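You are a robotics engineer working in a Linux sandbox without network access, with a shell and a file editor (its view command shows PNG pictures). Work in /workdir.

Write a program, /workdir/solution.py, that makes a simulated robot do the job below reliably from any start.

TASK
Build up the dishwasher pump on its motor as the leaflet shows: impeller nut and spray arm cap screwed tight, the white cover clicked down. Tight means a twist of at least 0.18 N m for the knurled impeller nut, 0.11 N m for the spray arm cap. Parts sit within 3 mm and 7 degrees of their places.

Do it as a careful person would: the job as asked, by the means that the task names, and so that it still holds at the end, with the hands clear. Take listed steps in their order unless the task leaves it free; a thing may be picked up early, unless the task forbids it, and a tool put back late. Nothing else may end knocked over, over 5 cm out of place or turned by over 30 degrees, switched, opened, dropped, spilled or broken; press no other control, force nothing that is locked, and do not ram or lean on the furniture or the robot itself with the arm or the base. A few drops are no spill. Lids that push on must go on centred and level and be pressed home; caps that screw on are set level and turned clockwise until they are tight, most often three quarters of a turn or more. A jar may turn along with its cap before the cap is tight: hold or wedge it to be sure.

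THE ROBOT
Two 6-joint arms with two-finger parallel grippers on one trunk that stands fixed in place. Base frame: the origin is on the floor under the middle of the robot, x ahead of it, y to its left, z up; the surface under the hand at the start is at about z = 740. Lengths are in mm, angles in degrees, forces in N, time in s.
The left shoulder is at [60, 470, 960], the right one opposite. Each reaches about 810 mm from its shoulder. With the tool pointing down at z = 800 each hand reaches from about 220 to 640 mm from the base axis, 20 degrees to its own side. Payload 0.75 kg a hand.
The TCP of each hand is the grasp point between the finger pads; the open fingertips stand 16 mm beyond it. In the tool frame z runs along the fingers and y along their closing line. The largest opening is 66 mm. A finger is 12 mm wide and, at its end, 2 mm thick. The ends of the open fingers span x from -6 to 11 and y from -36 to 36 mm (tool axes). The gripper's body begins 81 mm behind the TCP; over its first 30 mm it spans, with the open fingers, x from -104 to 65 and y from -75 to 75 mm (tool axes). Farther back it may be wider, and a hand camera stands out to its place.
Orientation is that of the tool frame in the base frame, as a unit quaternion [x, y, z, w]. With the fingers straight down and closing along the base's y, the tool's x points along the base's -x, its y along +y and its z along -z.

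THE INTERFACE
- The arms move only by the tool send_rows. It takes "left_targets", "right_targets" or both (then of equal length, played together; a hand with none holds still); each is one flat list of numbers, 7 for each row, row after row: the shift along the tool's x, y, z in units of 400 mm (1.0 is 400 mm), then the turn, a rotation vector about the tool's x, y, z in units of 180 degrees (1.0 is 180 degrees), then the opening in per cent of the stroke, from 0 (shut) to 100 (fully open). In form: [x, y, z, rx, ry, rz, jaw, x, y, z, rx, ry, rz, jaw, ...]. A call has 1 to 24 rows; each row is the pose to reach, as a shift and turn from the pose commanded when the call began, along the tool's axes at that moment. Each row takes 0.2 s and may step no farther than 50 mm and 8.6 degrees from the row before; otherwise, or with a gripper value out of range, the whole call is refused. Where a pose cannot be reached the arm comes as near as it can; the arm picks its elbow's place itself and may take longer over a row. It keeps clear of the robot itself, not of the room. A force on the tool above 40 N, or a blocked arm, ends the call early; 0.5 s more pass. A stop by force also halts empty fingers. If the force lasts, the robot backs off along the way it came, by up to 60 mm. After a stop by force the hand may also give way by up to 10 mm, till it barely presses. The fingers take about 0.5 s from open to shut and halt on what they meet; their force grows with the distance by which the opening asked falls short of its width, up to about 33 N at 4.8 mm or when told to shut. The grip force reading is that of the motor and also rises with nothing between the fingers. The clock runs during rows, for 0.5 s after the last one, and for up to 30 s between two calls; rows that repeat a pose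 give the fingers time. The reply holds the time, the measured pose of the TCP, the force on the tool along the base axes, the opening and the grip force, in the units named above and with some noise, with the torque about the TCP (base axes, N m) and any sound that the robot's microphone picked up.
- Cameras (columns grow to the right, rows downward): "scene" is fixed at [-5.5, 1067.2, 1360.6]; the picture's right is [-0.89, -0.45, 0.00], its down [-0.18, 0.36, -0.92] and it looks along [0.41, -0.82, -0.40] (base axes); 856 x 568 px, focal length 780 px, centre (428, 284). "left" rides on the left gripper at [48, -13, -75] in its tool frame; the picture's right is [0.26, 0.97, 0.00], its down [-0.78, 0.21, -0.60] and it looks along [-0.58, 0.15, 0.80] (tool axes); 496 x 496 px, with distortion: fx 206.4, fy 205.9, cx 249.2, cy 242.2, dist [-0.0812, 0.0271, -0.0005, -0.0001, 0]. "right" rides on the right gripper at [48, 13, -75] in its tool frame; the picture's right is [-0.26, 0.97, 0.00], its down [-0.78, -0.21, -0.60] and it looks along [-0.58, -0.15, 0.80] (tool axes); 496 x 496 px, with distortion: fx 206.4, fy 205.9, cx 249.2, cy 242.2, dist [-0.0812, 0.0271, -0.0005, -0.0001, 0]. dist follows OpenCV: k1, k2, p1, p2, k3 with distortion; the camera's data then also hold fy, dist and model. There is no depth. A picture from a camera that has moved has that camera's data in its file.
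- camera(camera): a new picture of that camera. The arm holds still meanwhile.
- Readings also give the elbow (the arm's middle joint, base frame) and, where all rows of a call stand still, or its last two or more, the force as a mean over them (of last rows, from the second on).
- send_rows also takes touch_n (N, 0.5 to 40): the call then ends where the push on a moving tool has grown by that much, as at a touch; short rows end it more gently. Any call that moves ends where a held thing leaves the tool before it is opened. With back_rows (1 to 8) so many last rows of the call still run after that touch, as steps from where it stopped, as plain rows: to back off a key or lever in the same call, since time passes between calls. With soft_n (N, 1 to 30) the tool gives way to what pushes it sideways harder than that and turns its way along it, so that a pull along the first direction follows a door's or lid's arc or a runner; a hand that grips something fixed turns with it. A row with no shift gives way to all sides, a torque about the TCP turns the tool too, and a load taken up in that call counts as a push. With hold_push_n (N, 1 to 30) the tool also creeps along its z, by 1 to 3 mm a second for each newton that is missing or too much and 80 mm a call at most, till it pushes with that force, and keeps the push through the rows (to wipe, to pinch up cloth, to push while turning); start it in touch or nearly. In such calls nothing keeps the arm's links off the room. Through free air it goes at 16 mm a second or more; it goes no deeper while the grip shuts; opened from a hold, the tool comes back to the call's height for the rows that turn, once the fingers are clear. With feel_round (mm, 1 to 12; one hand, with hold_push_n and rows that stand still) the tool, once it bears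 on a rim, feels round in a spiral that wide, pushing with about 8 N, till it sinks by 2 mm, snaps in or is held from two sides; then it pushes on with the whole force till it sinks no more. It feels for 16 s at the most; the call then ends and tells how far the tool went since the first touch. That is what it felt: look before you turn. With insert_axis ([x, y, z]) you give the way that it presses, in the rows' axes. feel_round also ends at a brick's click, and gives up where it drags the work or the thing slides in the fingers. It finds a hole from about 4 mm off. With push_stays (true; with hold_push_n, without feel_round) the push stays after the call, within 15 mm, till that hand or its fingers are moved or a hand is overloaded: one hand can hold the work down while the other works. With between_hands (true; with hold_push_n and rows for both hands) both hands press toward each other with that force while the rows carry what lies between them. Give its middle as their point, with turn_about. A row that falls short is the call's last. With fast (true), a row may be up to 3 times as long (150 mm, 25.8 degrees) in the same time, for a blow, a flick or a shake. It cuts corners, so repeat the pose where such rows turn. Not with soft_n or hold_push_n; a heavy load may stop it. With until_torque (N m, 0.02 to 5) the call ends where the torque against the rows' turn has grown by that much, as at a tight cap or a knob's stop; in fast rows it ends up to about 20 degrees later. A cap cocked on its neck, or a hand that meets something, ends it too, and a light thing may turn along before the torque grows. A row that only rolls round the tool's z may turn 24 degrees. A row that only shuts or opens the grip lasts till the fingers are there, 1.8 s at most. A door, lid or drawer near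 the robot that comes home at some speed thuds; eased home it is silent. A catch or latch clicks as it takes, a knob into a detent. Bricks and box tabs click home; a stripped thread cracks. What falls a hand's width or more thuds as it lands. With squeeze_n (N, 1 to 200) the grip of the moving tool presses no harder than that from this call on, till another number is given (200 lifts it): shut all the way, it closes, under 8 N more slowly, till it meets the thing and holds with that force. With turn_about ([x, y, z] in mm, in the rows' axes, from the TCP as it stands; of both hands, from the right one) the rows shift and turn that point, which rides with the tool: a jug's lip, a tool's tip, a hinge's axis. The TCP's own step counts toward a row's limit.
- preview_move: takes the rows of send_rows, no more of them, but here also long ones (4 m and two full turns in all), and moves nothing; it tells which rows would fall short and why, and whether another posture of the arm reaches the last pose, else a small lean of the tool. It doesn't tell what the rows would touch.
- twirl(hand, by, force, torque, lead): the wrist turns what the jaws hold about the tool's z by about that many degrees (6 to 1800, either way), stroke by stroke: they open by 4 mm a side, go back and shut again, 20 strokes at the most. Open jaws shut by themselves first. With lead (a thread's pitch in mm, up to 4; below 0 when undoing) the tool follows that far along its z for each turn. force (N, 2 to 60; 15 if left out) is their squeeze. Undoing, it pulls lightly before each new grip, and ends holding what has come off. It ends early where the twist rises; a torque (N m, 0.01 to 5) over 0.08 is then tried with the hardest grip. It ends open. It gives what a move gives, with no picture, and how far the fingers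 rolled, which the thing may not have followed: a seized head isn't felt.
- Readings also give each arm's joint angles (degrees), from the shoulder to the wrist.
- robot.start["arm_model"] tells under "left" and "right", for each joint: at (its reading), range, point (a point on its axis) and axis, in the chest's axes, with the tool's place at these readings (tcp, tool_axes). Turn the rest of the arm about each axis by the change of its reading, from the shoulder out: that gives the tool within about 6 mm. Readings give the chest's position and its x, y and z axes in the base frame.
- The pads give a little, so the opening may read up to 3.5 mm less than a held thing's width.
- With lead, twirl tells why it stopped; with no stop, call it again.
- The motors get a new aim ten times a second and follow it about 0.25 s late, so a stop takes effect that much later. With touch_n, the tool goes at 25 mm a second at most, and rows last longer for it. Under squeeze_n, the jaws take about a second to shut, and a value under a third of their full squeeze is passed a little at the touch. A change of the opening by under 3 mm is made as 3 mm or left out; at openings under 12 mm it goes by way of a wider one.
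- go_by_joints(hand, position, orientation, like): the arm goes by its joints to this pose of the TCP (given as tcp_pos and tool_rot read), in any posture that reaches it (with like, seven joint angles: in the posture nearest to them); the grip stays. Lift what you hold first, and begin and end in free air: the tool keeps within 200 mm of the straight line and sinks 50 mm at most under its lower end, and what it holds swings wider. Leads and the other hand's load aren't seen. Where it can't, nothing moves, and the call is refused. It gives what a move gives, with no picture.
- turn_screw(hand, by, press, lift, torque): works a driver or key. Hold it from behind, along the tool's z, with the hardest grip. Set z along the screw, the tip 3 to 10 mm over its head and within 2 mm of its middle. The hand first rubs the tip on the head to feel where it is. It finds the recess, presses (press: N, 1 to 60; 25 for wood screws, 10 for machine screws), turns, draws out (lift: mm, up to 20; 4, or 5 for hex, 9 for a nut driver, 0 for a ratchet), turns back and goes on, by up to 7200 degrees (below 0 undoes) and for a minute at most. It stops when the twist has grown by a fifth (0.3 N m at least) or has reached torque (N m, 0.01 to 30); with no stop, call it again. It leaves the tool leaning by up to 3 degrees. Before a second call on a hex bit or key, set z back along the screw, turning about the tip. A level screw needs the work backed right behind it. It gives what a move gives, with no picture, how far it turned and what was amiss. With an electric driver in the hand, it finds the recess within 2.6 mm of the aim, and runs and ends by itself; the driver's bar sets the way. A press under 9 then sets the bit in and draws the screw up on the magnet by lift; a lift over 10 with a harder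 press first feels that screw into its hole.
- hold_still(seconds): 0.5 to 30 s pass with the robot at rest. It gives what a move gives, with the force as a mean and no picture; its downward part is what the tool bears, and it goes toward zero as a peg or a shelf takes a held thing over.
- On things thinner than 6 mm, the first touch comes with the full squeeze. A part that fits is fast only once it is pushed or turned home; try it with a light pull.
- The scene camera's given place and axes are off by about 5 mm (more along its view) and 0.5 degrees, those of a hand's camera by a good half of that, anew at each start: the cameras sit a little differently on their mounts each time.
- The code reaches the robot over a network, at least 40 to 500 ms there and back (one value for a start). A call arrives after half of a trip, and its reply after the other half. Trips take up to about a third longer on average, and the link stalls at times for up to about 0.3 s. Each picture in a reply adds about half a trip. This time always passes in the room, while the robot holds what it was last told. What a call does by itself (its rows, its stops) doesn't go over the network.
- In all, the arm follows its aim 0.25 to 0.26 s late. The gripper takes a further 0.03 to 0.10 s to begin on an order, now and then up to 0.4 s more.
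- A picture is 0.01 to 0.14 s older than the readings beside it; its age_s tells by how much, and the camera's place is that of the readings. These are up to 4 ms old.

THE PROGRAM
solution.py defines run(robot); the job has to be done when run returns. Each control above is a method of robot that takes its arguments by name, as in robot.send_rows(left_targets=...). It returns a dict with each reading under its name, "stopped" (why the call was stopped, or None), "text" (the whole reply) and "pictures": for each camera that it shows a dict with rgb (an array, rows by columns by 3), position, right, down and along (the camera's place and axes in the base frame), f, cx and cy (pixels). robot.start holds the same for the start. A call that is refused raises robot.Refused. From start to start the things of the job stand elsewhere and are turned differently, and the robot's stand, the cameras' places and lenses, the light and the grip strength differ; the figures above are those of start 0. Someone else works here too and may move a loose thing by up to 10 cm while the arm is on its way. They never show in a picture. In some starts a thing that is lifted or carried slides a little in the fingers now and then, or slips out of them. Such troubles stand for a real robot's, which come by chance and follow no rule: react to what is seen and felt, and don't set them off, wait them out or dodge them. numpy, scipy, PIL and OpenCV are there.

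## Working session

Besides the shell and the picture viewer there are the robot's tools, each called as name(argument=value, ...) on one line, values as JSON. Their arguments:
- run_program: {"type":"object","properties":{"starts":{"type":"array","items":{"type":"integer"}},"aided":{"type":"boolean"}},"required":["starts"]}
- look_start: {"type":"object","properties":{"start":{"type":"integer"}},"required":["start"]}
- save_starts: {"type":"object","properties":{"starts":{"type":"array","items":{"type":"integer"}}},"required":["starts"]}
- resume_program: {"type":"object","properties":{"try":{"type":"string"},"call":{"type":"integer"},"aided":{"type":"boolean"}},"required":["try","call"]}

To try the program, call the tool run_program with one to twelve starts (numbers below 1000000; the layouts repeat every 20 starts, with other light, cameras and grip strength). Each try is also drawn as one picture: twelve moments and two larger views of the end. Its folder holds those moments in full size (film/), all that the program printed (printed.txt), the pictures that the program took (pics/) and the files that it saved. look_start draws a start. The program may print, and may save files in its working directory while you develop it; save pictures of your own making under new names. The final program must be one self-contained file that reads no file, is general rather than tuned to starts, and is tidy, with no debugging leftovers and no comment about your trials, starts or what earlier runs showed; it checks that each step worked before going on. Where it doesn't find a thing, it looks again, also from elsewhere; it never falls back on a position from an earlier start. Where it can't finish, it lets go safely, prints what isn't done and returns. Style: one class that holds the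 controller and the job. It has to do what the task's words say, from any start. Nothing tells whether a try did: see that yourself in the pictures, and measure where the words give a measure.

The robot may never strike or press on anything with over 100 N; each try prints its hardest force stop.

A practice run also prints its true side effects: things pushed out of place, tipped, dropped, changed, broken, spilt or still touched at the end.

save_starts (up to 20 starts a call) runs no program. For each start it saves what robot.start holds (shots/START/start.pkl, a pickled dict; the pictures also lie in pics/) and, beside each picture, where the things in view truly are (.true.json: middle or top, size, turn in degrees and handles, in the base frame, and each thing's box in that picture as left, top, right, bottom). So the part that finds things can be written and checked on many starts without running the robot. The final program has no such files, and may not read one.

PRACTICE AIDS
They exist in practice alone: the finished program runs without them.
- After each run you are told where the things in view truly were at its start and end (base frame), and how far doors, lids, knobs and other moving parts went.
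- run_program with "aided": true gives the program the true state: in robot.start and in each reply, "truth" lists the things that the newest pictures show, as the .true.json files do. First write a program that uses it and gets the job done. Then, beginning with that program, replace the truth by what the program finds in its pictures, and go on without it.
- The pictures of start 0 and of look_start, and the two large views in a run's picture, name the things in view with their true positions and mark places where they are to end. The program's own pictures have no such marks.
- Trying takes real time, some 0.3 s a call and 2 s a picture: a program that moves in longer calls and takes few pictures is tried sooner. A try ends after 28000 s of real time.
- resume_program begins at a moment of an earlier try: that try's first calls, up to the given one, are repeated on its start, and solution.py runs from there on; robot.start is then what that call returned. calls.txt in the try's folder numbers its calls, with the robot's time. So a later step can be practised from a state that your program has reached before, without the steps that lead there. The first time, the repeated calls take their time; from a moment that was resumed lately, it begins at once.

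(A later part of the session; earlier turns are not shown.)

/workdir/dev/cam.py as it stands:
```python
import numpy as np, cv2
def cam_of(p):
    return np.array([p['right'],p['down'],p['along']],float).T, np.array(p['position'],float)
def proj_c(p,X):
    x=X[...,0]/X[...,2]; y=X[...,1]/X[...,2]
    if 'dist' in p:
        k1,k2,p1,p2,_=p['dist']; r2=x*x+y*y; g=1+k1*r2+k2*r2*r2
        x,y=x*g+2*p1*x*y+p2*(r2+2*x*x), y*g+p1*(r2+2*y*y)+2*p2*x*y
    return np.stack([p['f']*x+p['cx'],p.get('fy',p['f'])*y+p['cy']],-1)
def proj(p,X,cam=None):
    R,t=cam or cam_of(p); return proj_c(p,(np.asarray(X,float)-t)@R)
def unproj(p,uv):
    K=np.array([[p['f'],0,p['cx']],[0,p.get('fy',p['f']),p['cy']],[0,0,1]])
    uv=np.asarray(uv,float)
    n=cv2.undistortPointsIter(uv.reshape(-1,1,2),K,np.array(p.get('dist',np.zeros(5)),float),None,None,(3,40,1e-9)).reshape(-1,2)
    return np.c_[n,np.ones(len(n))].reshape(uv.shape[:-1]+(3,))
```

```bash
cd /workdir; cat src/a_head.py src/b_model.py
```

```text
"""Builds up the dishwasher pump on its motor.

Every part is round, so it is found and measured by fitting its circles to the
edges in the hand cameras' pictures.  One Kalman filter holds the poses of the
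parts together with the errors of both arms, so each picture also calibrates
the arm that took it.  Lengths are in mm, angles in degrees, forces in N.
"""
import itertools
from types import SimpleNamespace as Record

import cv2
import numpy as np
from scipy.spatial.transform import Rotation

UP = np.array([0., 0., 1.])
HANDS = ('left', 'right')

# The arms.
SIDE = {'left': 1, 'right': -1}
SHOULDER = {hand: np.array([60., 470. * SIDE[hand], 960.]) for hand in HANDS}
LINKS = np.array([[0, 0, 0], [59.5, 0, 300], [0, 0, 300], [0, 0, 0], [0, 0, 199.75], [0, 0, 0]])
JOINT_AXES = (2, 1, 1, 2, 1, 2)
REACH = 588                     # shoulder to wrist, with the elbow still a little bent
# How far a command must lead each joint to move it up or down against friction.
LEAD = np.array([[.18, .55, .35, .2, .15, .2], [-.18, -1.7, -.4, -.2, -.15, -.2]])
# Spread of an arm's errors: joint zeros, shift and tilt of its base, play at the tool.
ARM_SPREAD = np.array([1, 1, 1, 3.5, 2, 2, 4, 4, 3, .5, .5, .2, .2, .2, .6, .6, .6])

# One finger in the tool frame with the jaws shut: its sharp edges and its bulk.
FINGER_EDGES = (((-1, .01, 15.3), (4, -.09, 16.1), 5),
                ((-19.13, 4.93, -34), (-2.39, .27, 13), 30),
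                ((8.95, 4.35, 12), (13.57, 13.37, -10), 25))
FINGER_HULLS = (((8, 0, 16.8), (8, 2.4, 16.8), (-1.7, 0, 15.1), (-1.7, 2.4, 15.1),
                 (-23, 6, -45), (-23, 45, -45), (17, 5, -27), (17.3, 20.5, -27)),
                tuple((x, y, z) for y in (5.5, 45) for x, z in (
                    (17, -25), (27, -30), (32, -40), (28, -52), (-22, -45), (-30, -70), (10, -70))))
FINGER_TIP = np.array([3., 0., 16.])
STROKE = 66.

TABLE, TRAY = 740., 744.

# The things, measured from the middle of their foot.
#   tubes    solid rings (inner radius, outer radius, bottom, top)
#   circles  sharp edges (radius, height); a negative radius is the edge of a hollow
#   walls    upright outlines (radius, bottom, top)
#   face     a circle on a plain upper face, and the colour there
SHAPES = {
    'motor': Record(
        tubes=((0, 62, 0, 42), (0, 70, 42, 46.5), (67, 70, 46.5, 56), (34.3, 37.7, 46.5, 70.5),
               (0, 5, 46.5, 111), (0, 3.6, 111, 123)),
        circles=((70, 56), (-67, 56), (37.7, 70.5), (-34.3, 70.5), (3.6, 123)),
        walls=(), face=(52, 46.5), colour='black'),
    'seal': Record(
        tubes=((5.35, 14, 0, 9),), circles=((14, 9), (14, 0), (-5.35, 9)),
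        walls=((14, 0, 9),), face=(9.7, 9), colour='black'),
    'green impeller': Record(
        tubes=((5.3, 28, 0, 3), (5.3, 9.15, 3, 29)),
        circles=((28, 3), (9.15, 29), (-5.3, 29)),
        walls=(), face=(20, 3), colour='green'),
    'plate': Record(
        tubes=((10.7, 46, 0, 3), (38.3, 40.5, 3, 8), (10.7, 16.8, 3, 13)),
        circles=((46, 3), (-38.3, 8), (16.8, 13), (-10.7, 13)),
        walls=(), face=(28, 3), colour='pale'),
    'washer': Record(
        tubes=((5.65, 11, 0, 8),), circles=((11, 8), (11, 0), (-5.65, 8)),
        walls=((11, 0, 8),), face=(8.3, 8), colour='yellow'),
    'blue impeller': Record(
        tubes=((5.3, 30, 0, 3), (5.3, 9.25, 3, 20)),
        circles=((30, 3), (9.25, 20), (-5.3, 20)),
        walls=(), face=(20, 3), colour='blue'),
    'nut': Record(
        tubes=((4.3, 12.7, 0, 12),), circles=((12.7, 12), (12.7, 0), (-4.3, 12)),
        walls=((12.7, 0, 12),), face=(8.5, 12), colour='pale'),
    'filter': Record(
        tubes=((61.5, 65, 0, 45),), circles=((65, 45), (-61.5, 45)),
        walls=(), face=(63.2, 45), colour='pale'),
    'cover': Record(
        tubes=((0, 45.5, 0, 58), (8.4, 12.3, 58, 102)),
        circles=((45, 56), (46, 0), (12.3, 102), (-8.4, 102)),
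        walls=((45.7, 0, 55),), face=(32, 58), colour='pale'),
    'ring': Record(
        tubes=((13.3, 20, 0, 8),), circles=((20, 8), (20, 0), (-13.3, 8), (-13.3, 0)),
        walls=((20, 0, 8),), face=(16.6, 8), colour='red'),
    'spray arm': Record(
        tubes=((13.3, 25, 0, 18),), circles=((25, 18), (-13.3, 18), (-13.3, 0)),
        walls=(), face=(19, 18), colour='pale'),
    'cap': Record(
        tubes=((0, 19.7, 0, 17), (0, 18, 17, 24)), circles=((18, 24), (19.7, 0)),
        walls=((19.7, 0, 15),), face=(10, 26), colour='black'),
}
SHAPES['lower ring'] = SHAPES['upper ring'] = SHAPES.pop('ring')


def turn(vector):
    """Rotation matrix of a rotation vector."""
    return cv2.Rodrigues(np.radians(np.asarray(vector, float)))[0]


def turn_of(matrix):
    """Rotation vector of a rotation matrix."""
    return Rotation.from_matrix(matrix).as_rotvec(degrees=True)


def unit(vectors):
    return vectors / (np.linalg.norm(vectors, axis=-1, keepdims=True) + 1e-12)


def circle(radius, height, count):
    angle = np.arange(count) * 2 * np.pi / count
    return np.c_[radius * np.cos(angle), radius * np.sin(angle), np.full(count, height)]


def sample(image, pixels, mode=cv2.INTER_LINEAR):
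    """The image at a two-dimensional array of pixel positions."""
    return cv2.remap(image, pixels.astype(np.float32), None, mode)


def edge_field(image):
    """Each pixel's edge direction, as its doubled angle, fading to zero off an edge."""
    gx = cv2.Sobel(image, cv2.CV_32F, 1, 0, scale=1 / 8)
    gy = cv2.Sobel(image, cv2.CV_32F, 0, 1, scale=1 / 8)
    power = (gx * gx + gy * gy).mean(2)
    field = np.dstack([(gx * gx - gy * gy).mean(2), 2 * (gx * gy).mean(2)])
    return field / (cv2.dilate(power, np.ones((3, 3), np.uint8)) + 2.5)[..., None]


def doubled(normals):
    return np.stack([normals[..., 0] ** 2 - normals[..., 1] ** 2,
                     2 * normals[..., 0] * normals[..., 1]], -1)


def blocked(points, eye, tubes, margin):
    """Whether the tubes, shrunk by the margin, stand between each point and the eye."""
    ray = eye - points
    rise = np.where(np.abs(ray[:, 2]) < 1e-6, 1e-6, ray[:, 2])
    a = (ray[:, :2] ** 2).sum(1) + 1e-12
    b = (points[:, :2] * ray[:, :2]).sum(1)
    c = (points[:, :2] ** 2).sum(1)
    hit = np.zeros(len(points), bool)
    for inner, outer, bottom, top in tubes:
        ends = np.sort(np.clip((np.array([[bottom + margin], [top - margin]]) - points[:, 2]) / rise,
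                               0, 1), 0)
        along = np.vstack([ends, np.clip(-b / a, *ends)])
        radius = np.sqrt(np.maximum(a * along ** 2 + 2 * b * along + c, 0))
        hit |= ((ends[1] > ends[0]) & (radius[2] < outer - margin)
                & (radius[:2].max(0) > (inner + margin if inner else -1)))
    return hit


class PumpBuilder:
    """The robot's controller and the job."""

    def __init__(self, robot):
        self.robot = robot
        self.reply = robot.start
        # The belief: a block of errors for each arm, then place and tilt of each thing.
        sizes = [(hand, len(ARM_SPREAD)) for hand in HANDS] + [(name, 5) for name in SHAPES]
        ends = np.cumsum([size for _, size in sizes])
        self.slot = {key: np.arange(end - size, end) for (key, size), end in zip(sizes, ends)}
        self.state = np.zeros(ends[-1])
        self.cov = np.eye(ends[-1])
        self.support = {}           # what carries each known thing: 'table', 'motor' or a hand
        self.attitude = {}          # of a held thing, in the tool frame
        self.arms = {}
        for hand in HANDS:
            self.forget(hand, 0, ARM_SPREAD)
            place, axes = self.reading(hand)
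            lens_place, lens_axes = self.lens_reading(robot.start['pictures'][hand])
            mount = (axes.T @ (lens_place - place), axes.T @ lens_axes)
            self.arms[hand] = Record(given_mount=mount, mount=mount, lead=LEAD.copy(), jaw=100.,
                                     command=(place, axes), joints=self.joints(hand, place, axes),
                                     last_view=None)

    # ------------------------------------------------------------------ kinematics

    @staticmethod
    def chain(hand, joints):
        """Tool pose at these joint angles, and its derivative (shift, then turn)."""
        place, axes, hinges, pivots = SHOULDER[hand], np.eye(3), [], []
        for angle, axis, link in zip(joints, JOINT_AXES, LINKS):
            hinges.append(axes[:, axis])
            pivots.append(place)
            axes = axes @ turn(np.eye(3)[axis] * angle)
            place = place + axes @ link
        return place, axes, np.c_[np.radians(np.cross(hinges, place - np.array(pivots))), hinges].T

    def solve(self, forward, hand, place, axes, joints, rounds=6):
        """Joint angles near the given ones at which forward() gives the pose."""
        weight = np.array([1, 1, 1, 3, 3, 3])
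        for _ in range(rounds):
            at, frame = forward(hand, joints)[:2]
            slope = self.chain(hand, joints)[2] * weight[:, None]
            miss = np.r_[place - at, turn_of(axes @ frame.T)] * weight
            step = np.linalg.solve(slope.T @ slope + .02 * np.eye(6), slope.T @ miss)
            joints = joints + step / max(1, np.abs(step).max() / 20)
            if np.abs(step).max() < .005:
                break
        return joints

    def reading(self, hand):
        return (np.array(self.reply[hand + '_tcp_pos'], float),
                Rotation.from_quat(self.reply[hand + '_tool_rot']).as_matrix())

    @staticmethod
    def lens_reading(picture):
        left, _, right = np.linalg.svd(np.c_[picture['right'], picture['down'], picture['along']])
        return np.array(picture['position'], float), left @ right

    def joints(self, hand, place, axes):
        """The arm's angles as read, refined by the more finely read pose."""
        sign = -SIDE[hand]
        read = np.delete(self.reply[hand + '_joint angles'], 2) * [sign, 1, 1, sign, 1, sign]
        return self.solve(self.chain, hand, place, axes, read, 3)

    def tool(self, hand, joints=None, state=None):
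        """Where the tool truly is when its joints read like this."""
        error = (self.state if state is None else state)[self.slot[hand]]
        joints = self.arms[hand].joints if joints is None else joints
        place, axes, _ = self.chain(hand, joints + error[:6])
        base = turn([error[9], error[10], 0])
        place = SHOULDER[hand] + error[6:9] + base @ (place - SHOULDER[hand])
        axes = base @ axes
        return place + axes @ error[14:17], axes @ turn(error[11:14])

    # ------------------------------------------------------------------ belief

    def forget(self, key, value, spread):
        """Starts a block of the belief afresh."""
        slot = self.slot[key]
        self.state[slot] = value
        self.cov[slot, :] = self.cov[:, slot] = 0
        self.cov[slot, slot] = np.square(spread)

    def loosen(self, key, spread):
        self.cov[self.slot[key], self.slot[key]] += np.square(spread)

    def pose(self, name, state=None):
        """Middle of a thing's foot, and its axes."""
        state = self.state if state is None else state
        own = state[self.slot[name]]
        place, axes, support = own[:3], turn([own[3], own[4], 0]), self.support[name]
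        if support == 'motor':
            return place + state[self.slot['motor']][:3], axes
        if support in HANDS:
            origin, frame = self.tool(support, state=state)
            frame = frame @ self.attitude[name]
            return origin + frame @ place, frame @ axes
        return place.copy(), axes

    def foot(self, name):
        return self.pose(name)[0]

    def lay(self, name, place, spread=15):
        """Notes a thing as standing loose near this place."""
        self.support[name] = 'table'
        height, slack = (TABLE, .01) if name == 'motor' else (TRAY, 1.2)
        self.forget(name, [place[0], place[1], height, 0, 0], [spread, spread, slack, .1, .1])
```

```bash
cd /workdir; cat src/c_vision.py; cat dev/build.py dev/t1.py
```

```text
    # ------------------------------------------------------------------ pictures

    def view_of(self, hand, picture):
        """Prepares a hand camera's picture; its camera data are the arm's newest reading."""
        arm = self.arms[hand]
        place, axes = self.lens_reading(picture)
        axes = axes @ arm.given_mount[1].T
        place = place - axes @ arm.given_mount[0]
        arm.joints = self.joints(hand, place, axes)
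        image = cv2.GaussianBlur(picture['rgb'].astype(np.float32), (0, 0), .7)
        view = Record(hand=hand, joints=arm.joints, image=image, field=edge_field(image),
                      gap=self.reply[hand + '_finger_gap'],
                      matrix=np.array([[picture['f'], 0, picture['cx']],
                                       [0, picture.get('fy', picture['f']), picture['cy']], [0, 0, 1]]),
                      dist=np.array(picture.get('dist', np.zeros(5)), float))
        view.clear = self.clear_of_fingers(view)
        return view

    def lens(self, view, state=None):
        place, axes = self.tool(view.hand, view.joints, state)
        offset, frame = self.arms[view.hand].mount
        return place + axes @ offset, axes @ frame

    @staticmethod
    def project(view, points):
        """Pixels of points given in the camera's frame."""
        k1, k2, p1, p2, _ = view.dist
        depth = np.maximum(points[..., 2], .3 * np.hypot(points[..., 0], points[..., 1]) + 1e-6)
        x, y = points[..., 0] / depth, points[..., 1] / depth
        square = x * x + y * y
        gain = 1 + k1 * square + k2 * square ** 2
        bent = np.stack([x * gain + 2 * p1 * x * y + p2 * (square + 2 * x * x),
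                         y * gain + 2 * p2 * x * y + p1 * (square + 2 * y * y)], -1)
        return bent * view.matrix.diagonal()[:2] + view.matrix[:2, 2]

    def trace(self, view, points, tangents):
        """Pixels of edge points, their normals, and how far they move along these
        per mm of shift and degree of turn about the camera's axes."""
        pixels = self.project(view, points)
        slope = np.stack([self.project(view, points + step) - pixels for step in np.eye(3) * .01], -1) * 100
        along = unit(np.einsum('nij,nj->ni', slope, tangents))
        normals = np.c_[-along[:, 1], along[:, 0]]
        pull = np.einsum('ni,nij->nj', normals, slope)
        return pixels, normals, np.c_[pull, np.radians(np.cross(points, pull))]

    def clear_of_fingers(self, view):
        """Mask of the pixels that the gripper leaves free."""
        offset, frame = self.arms[view.hand].mount
        mask = np.ones(view.image.shape[:2], np.uint8)
        share = np.linspace(0, 1, 12)[:, None, None, None]
        for side, hull in itertools.product((-1, 1), FINGER_HULLS):
            corners = ((np.array(hull) + [0, view.gap / 2, 0]) * [1, side, 1] - offset) @ frame
            points = (corners[:, None] * share + corners * (1 - share)).reshape(-1, 3)
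            points = points[points[:, 2] > .45 * np.hypot(points[:, 0], points[:, 1])]
            if len(points) > 2:
                outline = cv2.convexHull(self.project(view, points).round().astype(np.int32))
                cv2.fillConvexPoly(mask, outline, 0)
        mask[int(.87 * len(mask)):] = 0
        return cv2.erode(mask, np.ones((7, 7), np.uint8), borderValue=0)

    @staticmethod
    def find_edges(view, pixels, normals, window, falling=False):
        """Distance along each normal to the nearest clear edge, and a weight for it."""
        steps = np.arange(-window - 1, window + 1.1, .5)
        line = pixels[:, None] + steps[:, None] * normals[:, None]
        across = np.c_[-normals[:, 1], normals[:, 0]][:, None]
        profile = sum(sample(view.image, line + k * across, cv2.INTER_CUBIC) for k in (-1, 0, 1)) / 3
        change = profile[:, 2:] - profile[:, :-2]
        strength = -change.mean(2) if falling else np.sqrt((change ** 2).mean(2))
        before, here, after = strength[:, :-2], strength[:, 1:-1], strength[:, 2:]
        steps = steps[2:-2]
        peaks = np.where((here >= before) & (here > after) & (here > 1.5), here, 0)
        best = np.argmax(np.sqrt(peaks) * np.exp(-(steps / window) ** 2), 1)
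        before, here, after, peak = (a[np.arange(len(best)), best] for a in (before, here, after, peaks))
        offset = steps[best] + .25 * np.clip((before - after) / (before - 2 * here + after - 1e-6), -1, 1)
        return offset, np.minimum(peak / 8, 1) / (1 + (offset / (.35 * window)) ** 2)

    def calibrate_mount(self, views):
        """Finds how a camera sits on its hand from the outlines of the open fingers."""
        arm = self.arms[views[0].hand]
        offset, frame = arm.given_mount

        def outline(view, offset, frame):
            points, tangents = [], []
            for side, (start, end, count) in itertools.product((-1, 1), FINGER_EDGES):
                line = (np.linspace(start, end, count) + [0, view.gap / 2, 0]) * [1, side, 1]
                points.append(line)
                tangents.append(np.gradient(line, axis=0) * -side)
            return (np.vstack(points) - offset) @ frame, np.vstack(tangents) @ frame

        shifts = np.array(list(itertools.product(np.arange(-10, 10.1, .8), repeat=3)))
        contrast = 0
        for view in views[-2:]:
            points, tangents = outline(view, offset, frame)
            normals = self.trace(view, points, tangents)[1]
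            pixels = self.project(view, points + shifts[:, None])
            grey = np.log(view.image.mean(2) + 30)
            step = sample(grey, pixels - 2 * normals) - sample(grey, pixels + 2 * normals)
            contrast = contrast + np.clip(step, -.2, .6).mean(1)
        error = np.r_[shifts[contrast.argmax()], 0, 0, 0]
        prior = np.diag(1 / np.square([3, 3, 3, .3, .3, .3]))
        for window in (4, 3, 2, 1.5, 1.5, None):
            axes = frame @ turn(-error[3:])
            arm.mount = (offset - axes @ error[:3], axes)
            if window:
                info, pull = prior.copy(), -prior @ error
                for view in views:
                    pixels, normals, slope = self.trace(view, *outline(view, *arm.mount))
                    miss, weight = self.find_edges(view, pixels, normals, window, falling=True)
                    info += 3 * slope.T @ (slope * weight[:, None])
                    pull += 3 * slope.T @ (miss * weight)
                error = error + np.linalg.solve(info, pull)
        for view in views:
            view.clear = self.clear_of_fingers(view)

    # ------------------------------------------------------------------ measuring

    def outline(self, view, name, pose, others=()):
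        """The edge points of a thing at this pose that the camera should see, in the thing's frame."""
        shape = SHAPES[name]
        lens_place, lens_axes = self.lens(view)
        place, axes = pose
        eye = (lens_place - place) @ axes
        points, tangents = [], []
        for radius, height in shape.circles:
            size = abs(radius) * view.matrix[0, 0] / np.linalg.norm(eye - height * UP)
            ring = circle(abs(radius), height, int(np.clip(2.5 * size, 16, 140)))
            points.append(ring)
            tangents.append(np.cross(UP, ring) / radius)
        aside = np.hypot(*eye[:2])
        for (radius, bottom, top), side in itertools.product(shape.walls, (-1, 1)):
            count = int(.4 * (top - bottom) * view.matrix[0, 0] * aside / np.sum((eye - top * UP) ** 2))
            if aside > 1.2 * radius and count:
                angle = np.arctan2(eye[1], eye[0]) + side * np.arccos(radius / aside)
                heights = bottom + (top - bottom) * (np.arange(count) + .5) / count
                points.append(radius * np.array([np.cos(angle), np.sin(angle), 0]) + heights[:, None] * UP)
                tangents.append(np.tile(side * UP, (count, 1)))
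        points, tangents = np.vstack(points), np.vstack(tangents)
        facing = ~blocked(points, eye, shape.tubes, .25)
        points, tangents = points[facing], tangents[facing]
        world = place + points @ axes.T
        seen = sample(view.clear, self.project(view, (world - lens_place) @ lens_axes)[None],
                      cv2.INTER_NEAREST)[0] > 0
        for other in others:
            if other != name and seen.any():
                origin, frame = self.pose(other)
                seen &= ~blocked((world - origin) @ frame, (lens_place - origin) @ frame,
                                 SHAPES[other].tubes, .2)
        return Record(points=points[seen], tangents=tangents[seen], share=seen.mean())

    def draw(self, view, outline, pose):
        lens_place, lens_axes = self.lens(view)
        frame = lens_axes.T @ pose[1]
        return self.trace(view, outline.points @ frame.T + (pose[0] - lens_place) @ lens_axes,
                          outline.tangents @ frame.T)

    @staticmethod
    def match(view, pixels, normals, radius):
        """The shift of an outline that best fits the picture's edges, and how well (0 to 1)."""
        steps = np.arange(-radius, radius + .1, .5 if radius < 8 else 1)
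        shifts = np.array([s for s in itertools.product(steps, steps) if np.hypot(*s) <= radius])
        fit = (sample(view.field, pixels + shifts[:, None]) * doubled(normals)).sum(2).mean(1)
        best = np.argmax(fit - .05 * (shifts ** 2).sum(1) / max(radius, 1) ** 2)
        return shifts[best], fit[best]

    def sensitivity(self, view, name):
        """How a thing shifts and turns in the camera's frame with each entry of the state."""
        def relative(state):
            (lens_place, lens_axes), (place, axes) = self.lens(view, state), self.pose(name, state)
            return (place - lens_place) @ lens_axes, lens_axes.T @ axes

        support = self.support[name]
        keys = {name} if support == view.hand else {name, view.hand, support} - {'table'}
        place, axes = relative(self.state)
        slope = np.zeros((6, len(self.state)))
        for index in np.concatenate([self.slot[key] for key in keys]):
            state = self.state.copy()
            state[index] += .01
            moved, turned = relative(state)
            spin = turned @ axes.T
            spin = (spin - spin.T)[[2, 0, 1], [1, 2, 0]] / 2
            slope[:, index] = 100 * np.r_[moved - place - np.cross(spin, place), np.degrees(spin)]
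        return slope

    def measure(self, view, names=None):
        """Corrects the belief by a picture.  Gives the fit of each thing that should be in view."""
        arm = self.arms[view.hand]
        if arm.last_view is not view:
            moved = 99 if arm.last_view is None else np.abs(view.joints - arm.last_view.joints).max()
            keep = .9 * np.exp(-moved / 25)
            play = self.slot[view.hand][11:]
            self.state[play] *= keep
            self.cov[play, :] *= keep
            self.cov[:, play] *= keep
            self.cov[play, play] += (1 - keep ** 2) * ARM_SPREAD[11:] ** 2
            arm.last_view = view
        fits, used = {}, {}
        for name in self.support if names is None else names:
            pose = self.pose(name)
            if np.linalg.norm(pose[0] - self.lens(view)[0]) > 480:
                continue
            outline = self.outline(view, name, pose, self.support)
            if len(outline.points) < 16 or outline.share < .25:
                continue
            pixels, normals, slope = self.draw(view, outline, pose)
            outline.slope = self.sensitivity(view, name)
            slope = slope @ outline.slope
            doubt = np.sqrt(2 * ((slope @ self.cov) * slope).sum(1).mean())
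            shift, fits[name] = self.match(view, pixels, normals, int(np.clip(2.5 * doubt + 1, 2, 24)))
            if fits[name] > SEEN:
                outline.miss = normals @ shift
                used[name] = outline
        start, prior = self.state.copy(), np.linalg.inv(self.cov)
        info = prior
        for window in (None, 3, 2, 1.5, 1.5) if used else ():
            info, pull = prior.copy(), prior @ (start - self.state)
            for name, outline in used.items():
                pixels, normals, slope = self.draw(view, outline, self.pose(name))
                if window:
                    miss, weight = self.find_edges(view, pixels, normals, window)
                else:
                    miss, weight = outline.miss, np.full(len(pixels), .3)
                weight = weight * min(1, 40 / len(weight)) / .4 ** 2
                # Blur makes a thing look a little larger or smaller; that swelling is solved away.
                slope = np.c_[slope, np.ones(len(slope)), miss]
                sums = slope.T @ (slope * weight[:, None])
                sums -= np.outer(sums[6], sums[6]) / (sums[6, 6] + 1 / .25 ** 2)
                info += outline.slope.T @ sums[:6, :6] @ outline.slope
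                pull += outline.slope.T @ sums[:6, 7]
            self.state = self.state + np.linalg.solve(info, pull)
        self.cov = np.linalg.inv(info)
        for name, outline in used.items():
            fits[name] = self.match(view, *self.draw(view, outline, self.pose(name))[:2], 0)[1]
        return fits

    # ------------------------------------------------------------------ finding

    def face_colour(self, view, name, place):
        """Median colour of a thing's upper face and of the ground round it."""
        shape = SHAPES[name]
        lens_place, lens_axes = self.lens(view)
        colours = []
        for ring in (shape.face, (1.3 * max(tube[1] for tube in shape.tubes) + 8, 0)):
            pixels = self.project(view, (place + circle(*ring, 32) - lens_place) @ lens_axes)[None]
            free = sample(view.clear, pixels, cv2.INTER_NEAREST) > 0
            colours.append(np.median(sample(view.image, pixels)[free], 0) if free.any() else np.ones(3))
        return colours

    def candidates(self, view, name, low, high):
        """Places within a rectangle of the table where the picture shows circles like the thing's."""
        shape, cell = SHAPES[name], 1.25
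        lens_place, lens_axes = self.lens(view)
        rim = max(tube[1] for tube in shape.tubes) + 5
        corner = np.array(low) - rim
        size = tuple(((np.array(high) + rim - corner) / cell).astype(int))
        ground = TABLE if name == 'motor' else TRAY
        votes = 0
        for height in {height for _, height in shape.circles}:
            plane = lens_axes.T @ np.c_[[cell, 0, 0], [0, cell, 0], np.r_[corner, ground + height] - lens_place]
            maps = cv2.initUndistortRectifyMap(view.matrix, view.dist, np.linalg.inv(plane), np.eye(3),
                                               size, cv2.CV_32FC1)
            field = edge_field(cv2.remap(view.image, *maps, cv2.INTER_LINEAR))
            field *= cv2.remap(view.clear, *maps, cv2.INTER_NEAREST)[..., None]
            for radius in (abs(r) / cell for r, z in shape.circles if z == height):
                half = int(radius) + 2
                grid = np.dstack(np.meshgrid(*[np.arange(-half, half + 1.)] * 2))
                band = np.exp(-(np.linalg.norm(grid, axis=2) - radius) ** 2)
                kernel = doubled(unit(grid)) * (band / band.sum() * np.sqrt(radius))[..., None]
                votes = votes + sum(cv2.filter2D(field[..., k], -1, kernel[..., k]) for k in (0, 1))
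        peaks = np.argwhere((votes == cv2.dilate(votes, np.ones((9, 9), np.uint8))) & (votes > 0))
        peaks = peaks[np.argsort(-votes[tuple(peaks.T)])]
        places = [np.r_[corner + cell * peak[::-1], ground] for peak in peaks[:40]]
        return [p for p in places if (p[:2] > low).all() and (p[:2] < high).all()]

import glob
def text(): return ''.join(open(f).read() for f in sorted(glob.glob('/workdir/src/*.py')))
def load():
    import types; m=types.ModuleType('job'); m.SEEN=.25; t=text(); open('/workdir/tmp/job.py','w').write(t); exec(compile(t,'/workdir/tmp/job.py','exec'),m.__dict__); return m
TN={'motor':'dishwasher pump motor','seal':'shaft seal','green impeller':'green drain impeller','plate':'pump plate','washer':'brass washer','blue impeller':'blue wash impeller','nut':'knurled impeller nut','filter':'mesh filter','cover':'pump cover','lower ring':'red bearing ring','upper ring':'red bearing ring','spray arm':'spray arm','cap':'spray arm cap'}
import sys; sys.path[:0]=['/workdir/dev','/workdir/tools']
from build import *; from logv import *; from lay import layout; import time, types
from vis import calib_mount
J=load(); np.set_printoptions(precision=2,suppress=True,linewidth=170)
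for s in range(20,30):
    P=rec(f'017_start{s}'); S=pickle.load(open(f'/workdir/runs/017_start{s}/rec.pkl','rb'))[0][2]
    b=J.PumpBuilder(types.SimpleNamespace(start=S)); V=[]
    for p in P: b.reply=p['last']; V.append(b.view_of(p['hand'],p))
    for h in J.HANDS:
        t=time.time(); b.calibrate_mount([v for v in V if v.hand==h][:3]); a=b.arms[h]; M=calib_mount([p for p in P if p['hand']==h][3:])
        print(s,h,a.mount[0]-a.given_mount[0],J.turn_of(a.mount[1]@a.given_mount[1].T),a.mount[0]-M[1],J.turn_of(a.mount[1]@M[0].T),round(time.time()-t,2))
```

```bash
cd /workdir; cat dev/vis.py; cat dev/ex.py; cat dev/rec.py tools/logv.py
```

```text
import numpy as np, cv2, itertools
from cam import *
from fit import hidden, normals, crop, draw
from scipy.spatial.transform import Rotation as Rot
FL=[((4,-.09,16.1),(-1,.01,15.3),5),((-2.39,.27,13),(-19.13,4.93,-34),30),((8.95,4.35,12),(13.57,13.37,-10),25)]
HULLS=[[(8,0,16.8),(8,2.4,16.8),(-1.7,0,15.1),(-1.7,2.4,15.1),(-23,6,-45),(-23,45,-45),(17,5,-27),(17.3,20.5,-27)],
       [(x,y,z) for x,z in((17,-25),(27,-30),(32,-40),(28,-52),(-22,-45),(-30,-70),(10,-70)) for y in(5.5,45)]]
def mount0(h):
    s=1 if h=='left' else -1
    R=np.array([[0.256*s, 0.9667, 0.0], [-0.7745, 0.2055*s, -0.5983], [-0.5785, 0.1525*s, 0.8013]]).T
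    U,_,V=np.linalg.svd(R); return U@V,np.array([48.15,-12.9*s,-74.4])
def flines(gap):
    out=[]
    for s in(-1,1):
        m=np.array([1,s,1])
        for i,(a,b,n) in enumerate(FL):
            a=np.array(a);b=np.array(b);k=np.linspace(0,1,n)[:,None]
            out.append(np.c_[(a+(b-a)*k+[0,gap/2,0])*m,np.tile((b-a)*m/np.linalg.norm(b-a)*s*(1 if i==2 else -1),(n,1))])
    out=np.vstack(out); return out[:,:3],out[:,3:]
def chan(p,w):
    key=('ch',tuple(w))
    if key not in p: p[key]=cv2.GaussianBlur(p['rgb'].astype(np.float32)@np.array(w,np.float32),(0,0),.7)
    return p[key]
GREY=(1/3,1/3,1/3); DARK=(-1/3,-1/3,-1/3)
def rm(im,g,i=cv2.INTER_LINEAR):
    g=g.astype(np.float32); return cv2.remap(im,g[...,0],g[...,1],i,borderMode=cv2.BORDER_REPLICATE)
def edge(im,uv,n,w,thr=1.5,full=8):
    "im falls along n"
    s=np.arange(-w-1,w+1.01,.5); t=np.c_[-n[:,1],n[:,0]]
    pr=sum(rm(im,uv[:,None]+s[None,:,None]*n[:,None]+o*t[:,None],cv2.INTER_CUBIC) for o in(-1,0,1))/3
    g=pr[:,:-2]-pr[:,2:]; s=s[1:-1]
    pk=np.zeros_like(g); pk[:,1:-1]=np.where((g[:,1:-1]>=g[:,:-2])&(g[:,1:-1]>g[:,2:]),np.maximum(g[:,1:-1],0),0)
    k=np.clip(np.argmax(np.sqrt(pk)*np.exp(-.5*(s/(w*.7))**2),1),1,len(s)-2); i=np.arange(len(k))
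    a,b,c=g[i,k-1],g[i,k],g[i,k+1]; o=s[k]+.5*np.clip(.5*(a-c)/(a-2*b+c-1e-9),-1,1)
    return o,np.where(pk[i,k]>thr,np.minimum(b/full,1),0)
def gap(p): return p['last'][p['hand']+'_finger_gap']
def calib_mount(P):
    R0,t0=mount0(P[0]['hand']); O=np.array(list(itertools.product(np.arange(-10,10.1,.8),repeat=3))); sc=0
    for p in P[:2]:
        X,T=flines(gap(p)); X=(X-t0)@R0; uv,n=normals(p,X,T@R0); U=proj_c(p,X[None]-(O@R0)[:,None]); im=np.log(chan(p,GREY)+30)
        sc=sc+np.clip(rm(im,U+2*n)-rm(im,U-2*n),-.2,.6).mean(1)
    d=np.r_[0,0,0,O[sc.argmax()]]
    def tc(d,X): return (X-t0-d[3:])@R0@Rot.from_rotvec(d[:3],degrees=True).as_matrix()
    for w in(4,3,2,1.5,1.5):
        H=np.diag(1/np.array([.3,.3,.3,3,3,3])**2); b=-H@d
        for p in P:
            X,T=flines(gap(p)); uv,n=normals(p,tc(d,X),T@R0); o,wt=edge(chan(p,DARK),uv,n,w,4,20)
            Jm=np.stack([((proj_c(p,tc(d+e*1e-3,X))-uv)*n).sum(1)/1e-3 for e in np.eye(6)],1); wt=wt/(1+(o/(w*.3))**2)/.6**2
            H+=Jm.T@(Jm*wt[:,None]); b+=Jm.T@(o*wt)
        d=d+np.linalg.solve(H,b)
    return R0@Rot.from_rotvec(d[:3],degrees=True).as_matrix(),t0+d[3:],d
def fmask(p,M):
    m=np.zeros((496,496),np.uint8)
    for s in(-1,1):
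        for H in HULLS:
            X=((np.array(H,float)+[0,gap(p)/2,0])*[1,s,1]-M[1])@M[0]
            k=np.linspace(0,1,12)[:,None,None,None]; X=(X[:,None]*k+X[None]*(1-k)).reshape(-1,3); X=X[X[:,2]>.45*np.hypot(X[:,0],X[:,1])]
            if len(X)>2: cv2.fillConvexPoly(m,cv2.convexHull(proj_c(p,X).round().astype(np.int32)),1)
    m[430:]=1
    m=cv2.dilate(m,np.ones((7,7),np.uint8)); m[:3]=1;m[:,:3]=1;m[:,-3:]=1
    return m
def tube_samples(m,eye,step=2.5,f=206):
    "circles: (r,z,side) side=+1 outer,-1 bore"
    X=[];T=[];I=[]
    for k,(r,z,side) in enumerate(m['c']):
        n=int(np.clip(2*np.pi*r*f/np.linalg.norm(eye-[0,0,z])/step,16,160)); a=np.arange(n)*2*np.pi/n
        X.append(np.c_[r*np.cos(a),r*np.sin(a),np.full(n,z)]); T.append(np.c_[-np.sin(a),np.cos(a),0*a]*side); I+=[k]*n
    D=np.hypot(eye[0],eye[1]); a0=np.arctan2(eye[1],eye[0])
    for k,(r,z0,z1) in enumerate(m['l']):
        n=int((z1-z0)*f*D/np.linalg.norm(eye-[0,0,(z0+z1)/2])**2/step)
        if D<r*1.2 or n<1: continue
        z=z0+(z1-z0)*(np.arange(n)+.5)/n
        for s in(-1,1):
            a=a0+s*np.arccos(r/D); X.append(np.c_[np.full(n,r*np.cos(a)),np.full(n,r*np.sin(a)),z]); T.append(np.tile([0,0,s*1.],(n,1))); I+=[len(m['c'])+k]*n
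    X=np.vstack(X);T=np.vstack(T);I=np.array(I)
    v=~hidden(X,eye,m['t']); X,T,I=X[v],T[v],I[v]
    d=X-eye; d/=np.linalg.norm(d,axis=1,keepdims=True); out=np.cross(d,T); out/=np.linalg.norm(out,axis=1,keepdims=True)+1e-9
    Y=X+out*.8
    sil=~hidden(Y-d*30,None,m['t']) if False else ~seg_hit(Y-d*200,Y+d*200,m['t'])
    return X,T,I,sil
def seg_hit(A,B,tubes,eps=0.):
    d=B-A; hit=np.zeros(len(A),bool)
    dz=np.where(np.abs(d[:,2])<1e-6,1e-6,d[:,2]); a=(d[:,:2]**2).sum(1)+1e-12; b=(A[:,:2]*d[:,:2]).sum(1); c=(A[:,:2]**2).sum(1)
    for ri,ro,z0,z1 in tubes:
        t0=(z0+eps-A[:,2])/dz; t1=(z1-eps-A[:,2])/dz
        lo=np.clip(np.minimum(t0,t1),0,1); hi=np.clip(np.maximum(t0,t1),0,1)
        tm=np.clip(-b/a,lo,hi); f=lambda t:np.sqrt(np.maximum(a*t*t+2*b*t+c,0))
        hit|=(hi>lo)&(f(tm)<ro-eps)&(np.maximum(f(lo),f(hi))>(ri+eps if ri>0 else -1))
    return hit
GREEN=(-.5,1,-.5);BLUE=(-1,0,1);YEL=(.5,.5,-1);RED=(1,-1,0);WHITE=(0,0,1)
MOD={
'dishwasher pump motor':dict(z=740,ch=DARK,c=[(70,56,1),(67,56,-1),(37.7,70.5,1),(34.3,70.5,-1),(3.6,123,1),(62,0,1)],l=[],t=[(0,62,0,42),(0,70,42,46.5),(67,70,46.5,56),(34.3,37.7,46.5,70.5),(0,5,46.5,111),(0,3.6,111,123)]),
'shaft seal':dict(ch=DARK,c=[(14,8.7,1),(14,.3,1)],l=[(14,0,9)],t=[(0,14,.3,8.7)]),
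'brass washer':dict(ch=YEL,c=[(11,7.7,1),(11,.3,1),(5.7,7.3,-1)],l=[(11,0,8)],t=[(5.7,11,.3,7.3)]),
'knurled impeller nut':dict(ch=GREY,c=[(12.7,12,1),(4.3,11.2,-1)],l=[],t=[(4.3,12.7,0,11.2)]),
'green drain impeller':dict(ch=GREEN,c=[(28,3,1),(28,0,1),(5.4,28.3,-1)],l=[],t=[(0,28,0,3),(5.4,9,3,28.3)]),
'blue wash impeller':dict(ch=BLUE,c=[(30,3,1),(30,0,1),(5.4,19.3,-1),(9.2,20,1)],l=[],t=[(0,30,0,3),(5.4,9,3,19.3)]),
'pump plate':dict(ch=GREY,c=[(46,3,1),(38.3,8,-1),(16.8,13,1),(10.7,13,-1)],l=[],t=[(10.7,46,0,3),(38.3,41,3,8),(10.7,16.8,3,13)]),
'mesh filter':dict(ch=GREY,c=[(65,45,1),(61.5,45,-1)],l=[],t=[(61.5,65,0,45)]),
'red bearing ring':dict(ch=RED,c=[(20,7.7,1),(20,.3,1),(13.3,7.5,-1),(13.3,.5,-1)],l=[(20,0,8)],t=[(13.3,20,.3,7.5)]),
'pump cover':dict(ch=WHITE,c=[(45,53,1),(46,0,1),(8.4,102,-1)],l=[(45.7,0,50)],t=[(0,45,0,53),(8.4,12.3,53,102)]),
'spray arm':dict(ch=WHITE,c=[(25,18,1),(13.3,17.5,-1)],l=[],t=[(13.3,25,0,17.5)]),
'spray arm cap':dict(ch=DARK,c=[(18,24,1),(19.7,0,1)],l=[(19.7,0,15)],t=[(0,19.7,0,15),(0,18,15,24)])}
def observe(p,m,R,t,w,mask):
    "R,t body->camera"
    X,T,I,sil=tube_samples(m,-R.T@t); Xc=X@R.T+t; v=Xc[:,2]>.5*np.hypot(Xc[:,0],Xc[:,1]); X,T,I,sil,Xc=X[v],T[v],I[v],sil[v],Xc[v]
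    if not len(X): return None
    uv,n=normals(p,Xc,T@R.T); n=-n; k=np.clip(uv.round().astype(int),0,495); v=mask[k[:,1],k[:,0]]==0
    if v.sum()<8: return None
    X,I,sil,uv,n=X[v],I[v],sil[v],uv[v],n[v]
    o1,w1=edge(chan(p,m['ch']),uv,n,w); o2,w2=edge(chan(p,GREY),uv,n,w)
    o=np.where(sil,o1,o2); wt=np.where(sil,w1,w2*.5)
    return dict(X=X,I=I,sil=sil,uv=uv,n=n,o=o,wt=wt)
import sys; sys.path.insert(0,'/workdir/dev')
from kin import *
TH={'left':np.array([.6,.2,-.3,-2.1,-1.1,1.2,-5,2.7,0,-.2,.4]),'right':np.array([-1.1,-.8,-.3,4,-.4,1.6,-.4,-3.2,1.7,-.2,.9])}
NM=dict(motor='dishwasher pump motor',seal='shaft seal',green='green drain impeller',plate='pump plate',washer='brass washer',blue='blue wash impeller',nut='knurled impeller nut',filter='mesh filter',cover='pump cover',ring='red bearing ring',arm='spray arm',cap='spray arm cap')
Z=np.array([0,0,1.])
def rv(v): return Rot.from_rotvec(v,degrees=True).as_matrix()
def fkt(h,q,th):
    p,R=fk(h,q+th[:6]); B=rv([th[9],th[10],0]); return SH[h]+th[6:9]+B@(p-SH[h]),B@R
def ikt(h,p,R,th):
    B=rv([th[9],th[10],0]); return ik(h,SH[h]+B.T@(p-SH[h]-th[6:9]),B.T@R)-th[:6]
class X(J):
    def __init__(s,robot):
        super().__init__(robot); s.th=TH; s.verbose=False
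        s.lag={h:np.array([[.18,.55,.35,.2,.15,.2],[-.18,-1.7,-.4,-.2,-.15,-.2]]) for h in TH}
    def tp(s,h): return fkt(h,s.q(h),s.th[h])
    def sync(s,h):
        p,R=s.read(h); s.last=s.r.go_by_joints(hand=h,position=list(p),orientation=list(Rot.from_matrix(R).as_quat())); s.cmd[h]=(p,R)
    def send(s,h,poses,jaw=None,**kw):
        if jaw is not None: s.jaw[h]=jaw
        for k in range(0,len(poses),24):
            p0,R0=s.cmd[h]; rows=[]
            for p,R in poses[k:k+24]: rows+=list(R0.T@(p-p0)/400)+list(Rot.from_matrix(R0.T@R).as_rotvec(degrees=True)/180)+[s.jaw[h]]
            s.last=s.r.send_rows(**{h+'_targets':rows},**kw); s.cmd[h]=(p,R); s.log.append(dict(kind='move',h=h,cmd=s.cmd[h],r=s.last))
            if s.last['stopped']:
                print('STOP',s.last['stopped']); s.cmd[h]=s.read(h)
                if 'limit' in s.last['stopped']: raise RuntimeError
                break
            t=s.last['text']
            for w in('heard','click','thud','crack','sound'):
                if w in t: i=t.index(w); print('SND',t[max(0,i-40):i+80].replace('\n','|')); break
        return s.last
    def line(s,h,p,R,step=20,jaw=None,hold=1,**kw):
        p0,R0=s.tp(h); q0=s.q(h); cur=ik(h,*s.cmd[h])-q0; w=Rot.from_matrix(R0.T@R).as_rotvec(degrees=True); L=s.lag[h]
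        n=max(1,int(np.ceil(max(np.linalg.norm(p-p0)/step,np.linalg.norm(w)/5.5)))); out=[]; qp=q0
        for k in range(1,n+1):
            q=ikt(h,p0+(p-p0)*k/n,R0@rv(w*k/n),s.th[h]); dq=q-qp
            g=np.clip(np.abs(dq)/.06,0,1); cur=cur+g*(np.where(dq>0,np.maximum(cur,L[0]),np.minimum(cur,L[1]))-cur); qp=q
            out.append(fk(h,q+cur))
        full=[];a=s.cmd[h]
        for b in out:
            w=Rot.from_matrix(a[1].T@b[1]).as_rotvec(degrees=True); m=int(max(np.linalg.norm(b[0]-a[0])/45,np.linalg.norm(w)/8))+1
            full+=[(a[0]+(b[0]-a[0])*i/m,a[1]@rv(w*i/m)) for i in range(1,m+1)]; a=b
        s.send(h,full+[full[-1]]*hold,jaw,**kw)
    def to(s,h,p,R,tol=.8,n=3,**kw):
        s.line(h,p,R,**kw)
        for i in range(n):
            e=p-s.tp(h)[0]
            if np.hypot(*e[:2])<tol and abs(e[2])<2*tol: break
            s.line(h,p,R)
        return s.tp(h)[0]-p
    def grip(s,h,jaw,hold=1,**kw): s.send(h,[s.cmd[h]]*hold,jaw,**kw)
    def T(s,name,k=0):
        if not any(NM[name]==t['name'] for t in s.last['truth']): return dict(centre=[0,0,0],foot_top_z=[0,0],tilt=0,yaw=0)
        return [t for t in s.last['truth'] if NM[name]==t['name']][k]
    def foot(s,name,k=0):
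        t=s.T(name,k); return np.r_[t['centre'][:2],t['foot_top_z'][0]]
    def st(s,name,k=0):
        t=s.T(name,k); return f"{name[:6]} {t['centre'][:2]} z{t['foot_top_z']} tilt{t['tilt']} yaw{t['yaw']}"
    def info(s,h,*names):
        r=s.last; print(' ',s.tp(h)[0].round(1),'gap',r[h+'_finger_gap'],r[h+'_grasp_force'],'F',r[h+'_contact_force'],*[s.st(n) for n in names])

def pick(j,h,name,dia,tip,k=0,sq=15):
    f=j.foot(name,k); R=pose(h,f)[1]; g=f+Z*(tip+16.5)-R[:,0]*3; assert f[2]>700
    j.line(h,np.r_[j.tp(h)[0][:2],max(j.tp(h)[0][2],920)],j.tp(h)[1],30)
    j.line(h,np.r_[g[:2],max(920,j.tp(h)[0][2])],R,35,jaw=min(100,(dia+18)/.66)); j.to(h,g+Z*25,R); e=j.to(h,g,R,step=8)
    j.grip(h,0,squeeze_n=sq); print(name,'err',e)
    j.line(h,g+Z*40,R,10); j.info(h,name); j.pic(h,name+' held'); return R
def place(j,h,name,top,depth,release=True,k=0,m=None):
    m=j.foot('motor') if m is None else m; R=pose(h,m)[1]; p=j.tp(h)[0]; off=p[2]-j.foot(name,k)[2]; assert m[2]>700
    j.line(h,np.r_[p[:2],top+off+35],j.tp(h)[1],30); j.line(h,np.r_[m[:2]-R[:2,0]*3,top+off+30],R,30); j.pic(h,name+' over')
    D=[]
    for dz in(18,10,5,2):
        D.append(j.tp(h)[0]-j.foot(name,k)); t=np.r_[m[:2],top+dz]+np.mean(D,0); j.to(h,t,R,n=1,step=8)
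    j.pic(h,name+' near')
    for dz in depth:
        j.line(h,t-Z*(2+dz),R,3); j.info(h,name)
    if not release: return
    j.grip(h,min(100,(j.last[h+'_finger_gap']+12)/.66),3); j.info(h,name,'motor'); j.pic(h,name+' released')
    j.line(h,j.tp(h)[0]+Z*50,R)
def extra(r): return [l for l in r['text'].split('\n') if not l.startswith(('chest','left','right','clock','truth'))]
def spin(j,h,c,r0,r1,dz=0,jaw=None,step=15,ex=0,**kw):
    R0=pose(h,c)[1]; n=max(1,int(np.ceil(abs(r1-r0)/step))); cur=ik(h,*j.cmd[h])-j.q(h); cur[3:]=0; out=[]
    for k in range(1,n+1):
        R=R0@rz(r0+(r1-r0)*k/n); p=c+Z*dz*k/n-R[:,0]*ex; out.append(fk(h,ikt(h,p,R,j.th[h])+cur))
    j.send(h,out,jaw,**kw)
import pickle
class Rec:
    "wraps the robot, records every reply"
    def __init__(s,r): s._r=r; s.start=r.start; s.Refused=r.Refused; s.log=[('start',{},r.start)]
    def __getattr__(s,n):
        f=getattr(s._r,n)
        def g(**kw):
            r=f(**kw); s.log.append((n,kw,r)); return r
        return g
    def save(s): pickle.dump(s.log,open('rec.pkl','wb'))
import pickle,sys,numpy as np
from PIL import Image,ImageDraw
def pics(run):
    L=pickle.load(open(f'/workdir/runs/{run}/log.pkl','rb'))
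    return [dict(e['r']['pictures'][e['c']],tag=e['tag'],hand=e['c'],last=e['last'],truth=e['r'].get('truth')) for e in L if e['kind']=='pic']
def sheet(ims,cols,out,labels=None):
    w=max(i.shape[1] for i in ims);h=max(i.shape[0] for i in ims)
    W=Image.new('RGB',(w*cols,h*((len(ims)+cols-1)//cols)))
    for k,i in enumerate(ims):
        I=Image.fromarray(np.ascontiguousarray(i))
        if labels: d=ImageDraw.Draw(I); d.rectangle((0,0,6*len(str(labels[k]))+4,11),fill=0); d.text((2,0),str(labels[k]),fill=(255,255,0))
        W.paste(I,(w*(k%cols),h*(k//cols)))
    W.save(out)
def rec(run):
    "pictures of a recorded run, each with the last readings"
    L=pickle.load(open(f'/workdir/runs/{run}/rec.pkl','rb')); out=[]; last=L[0][2]
    for i,(n,kw,r) in enumerate(L):
        if 'left_tcp_pos' in r: last=r
        for c,p in (r.get('pictures') or {}).items():
            if c!='scene' and n in('start','camera'): out.append(dict(p,hand=c,last=last,truth=r.get('truth'),call=i))
    return out
```

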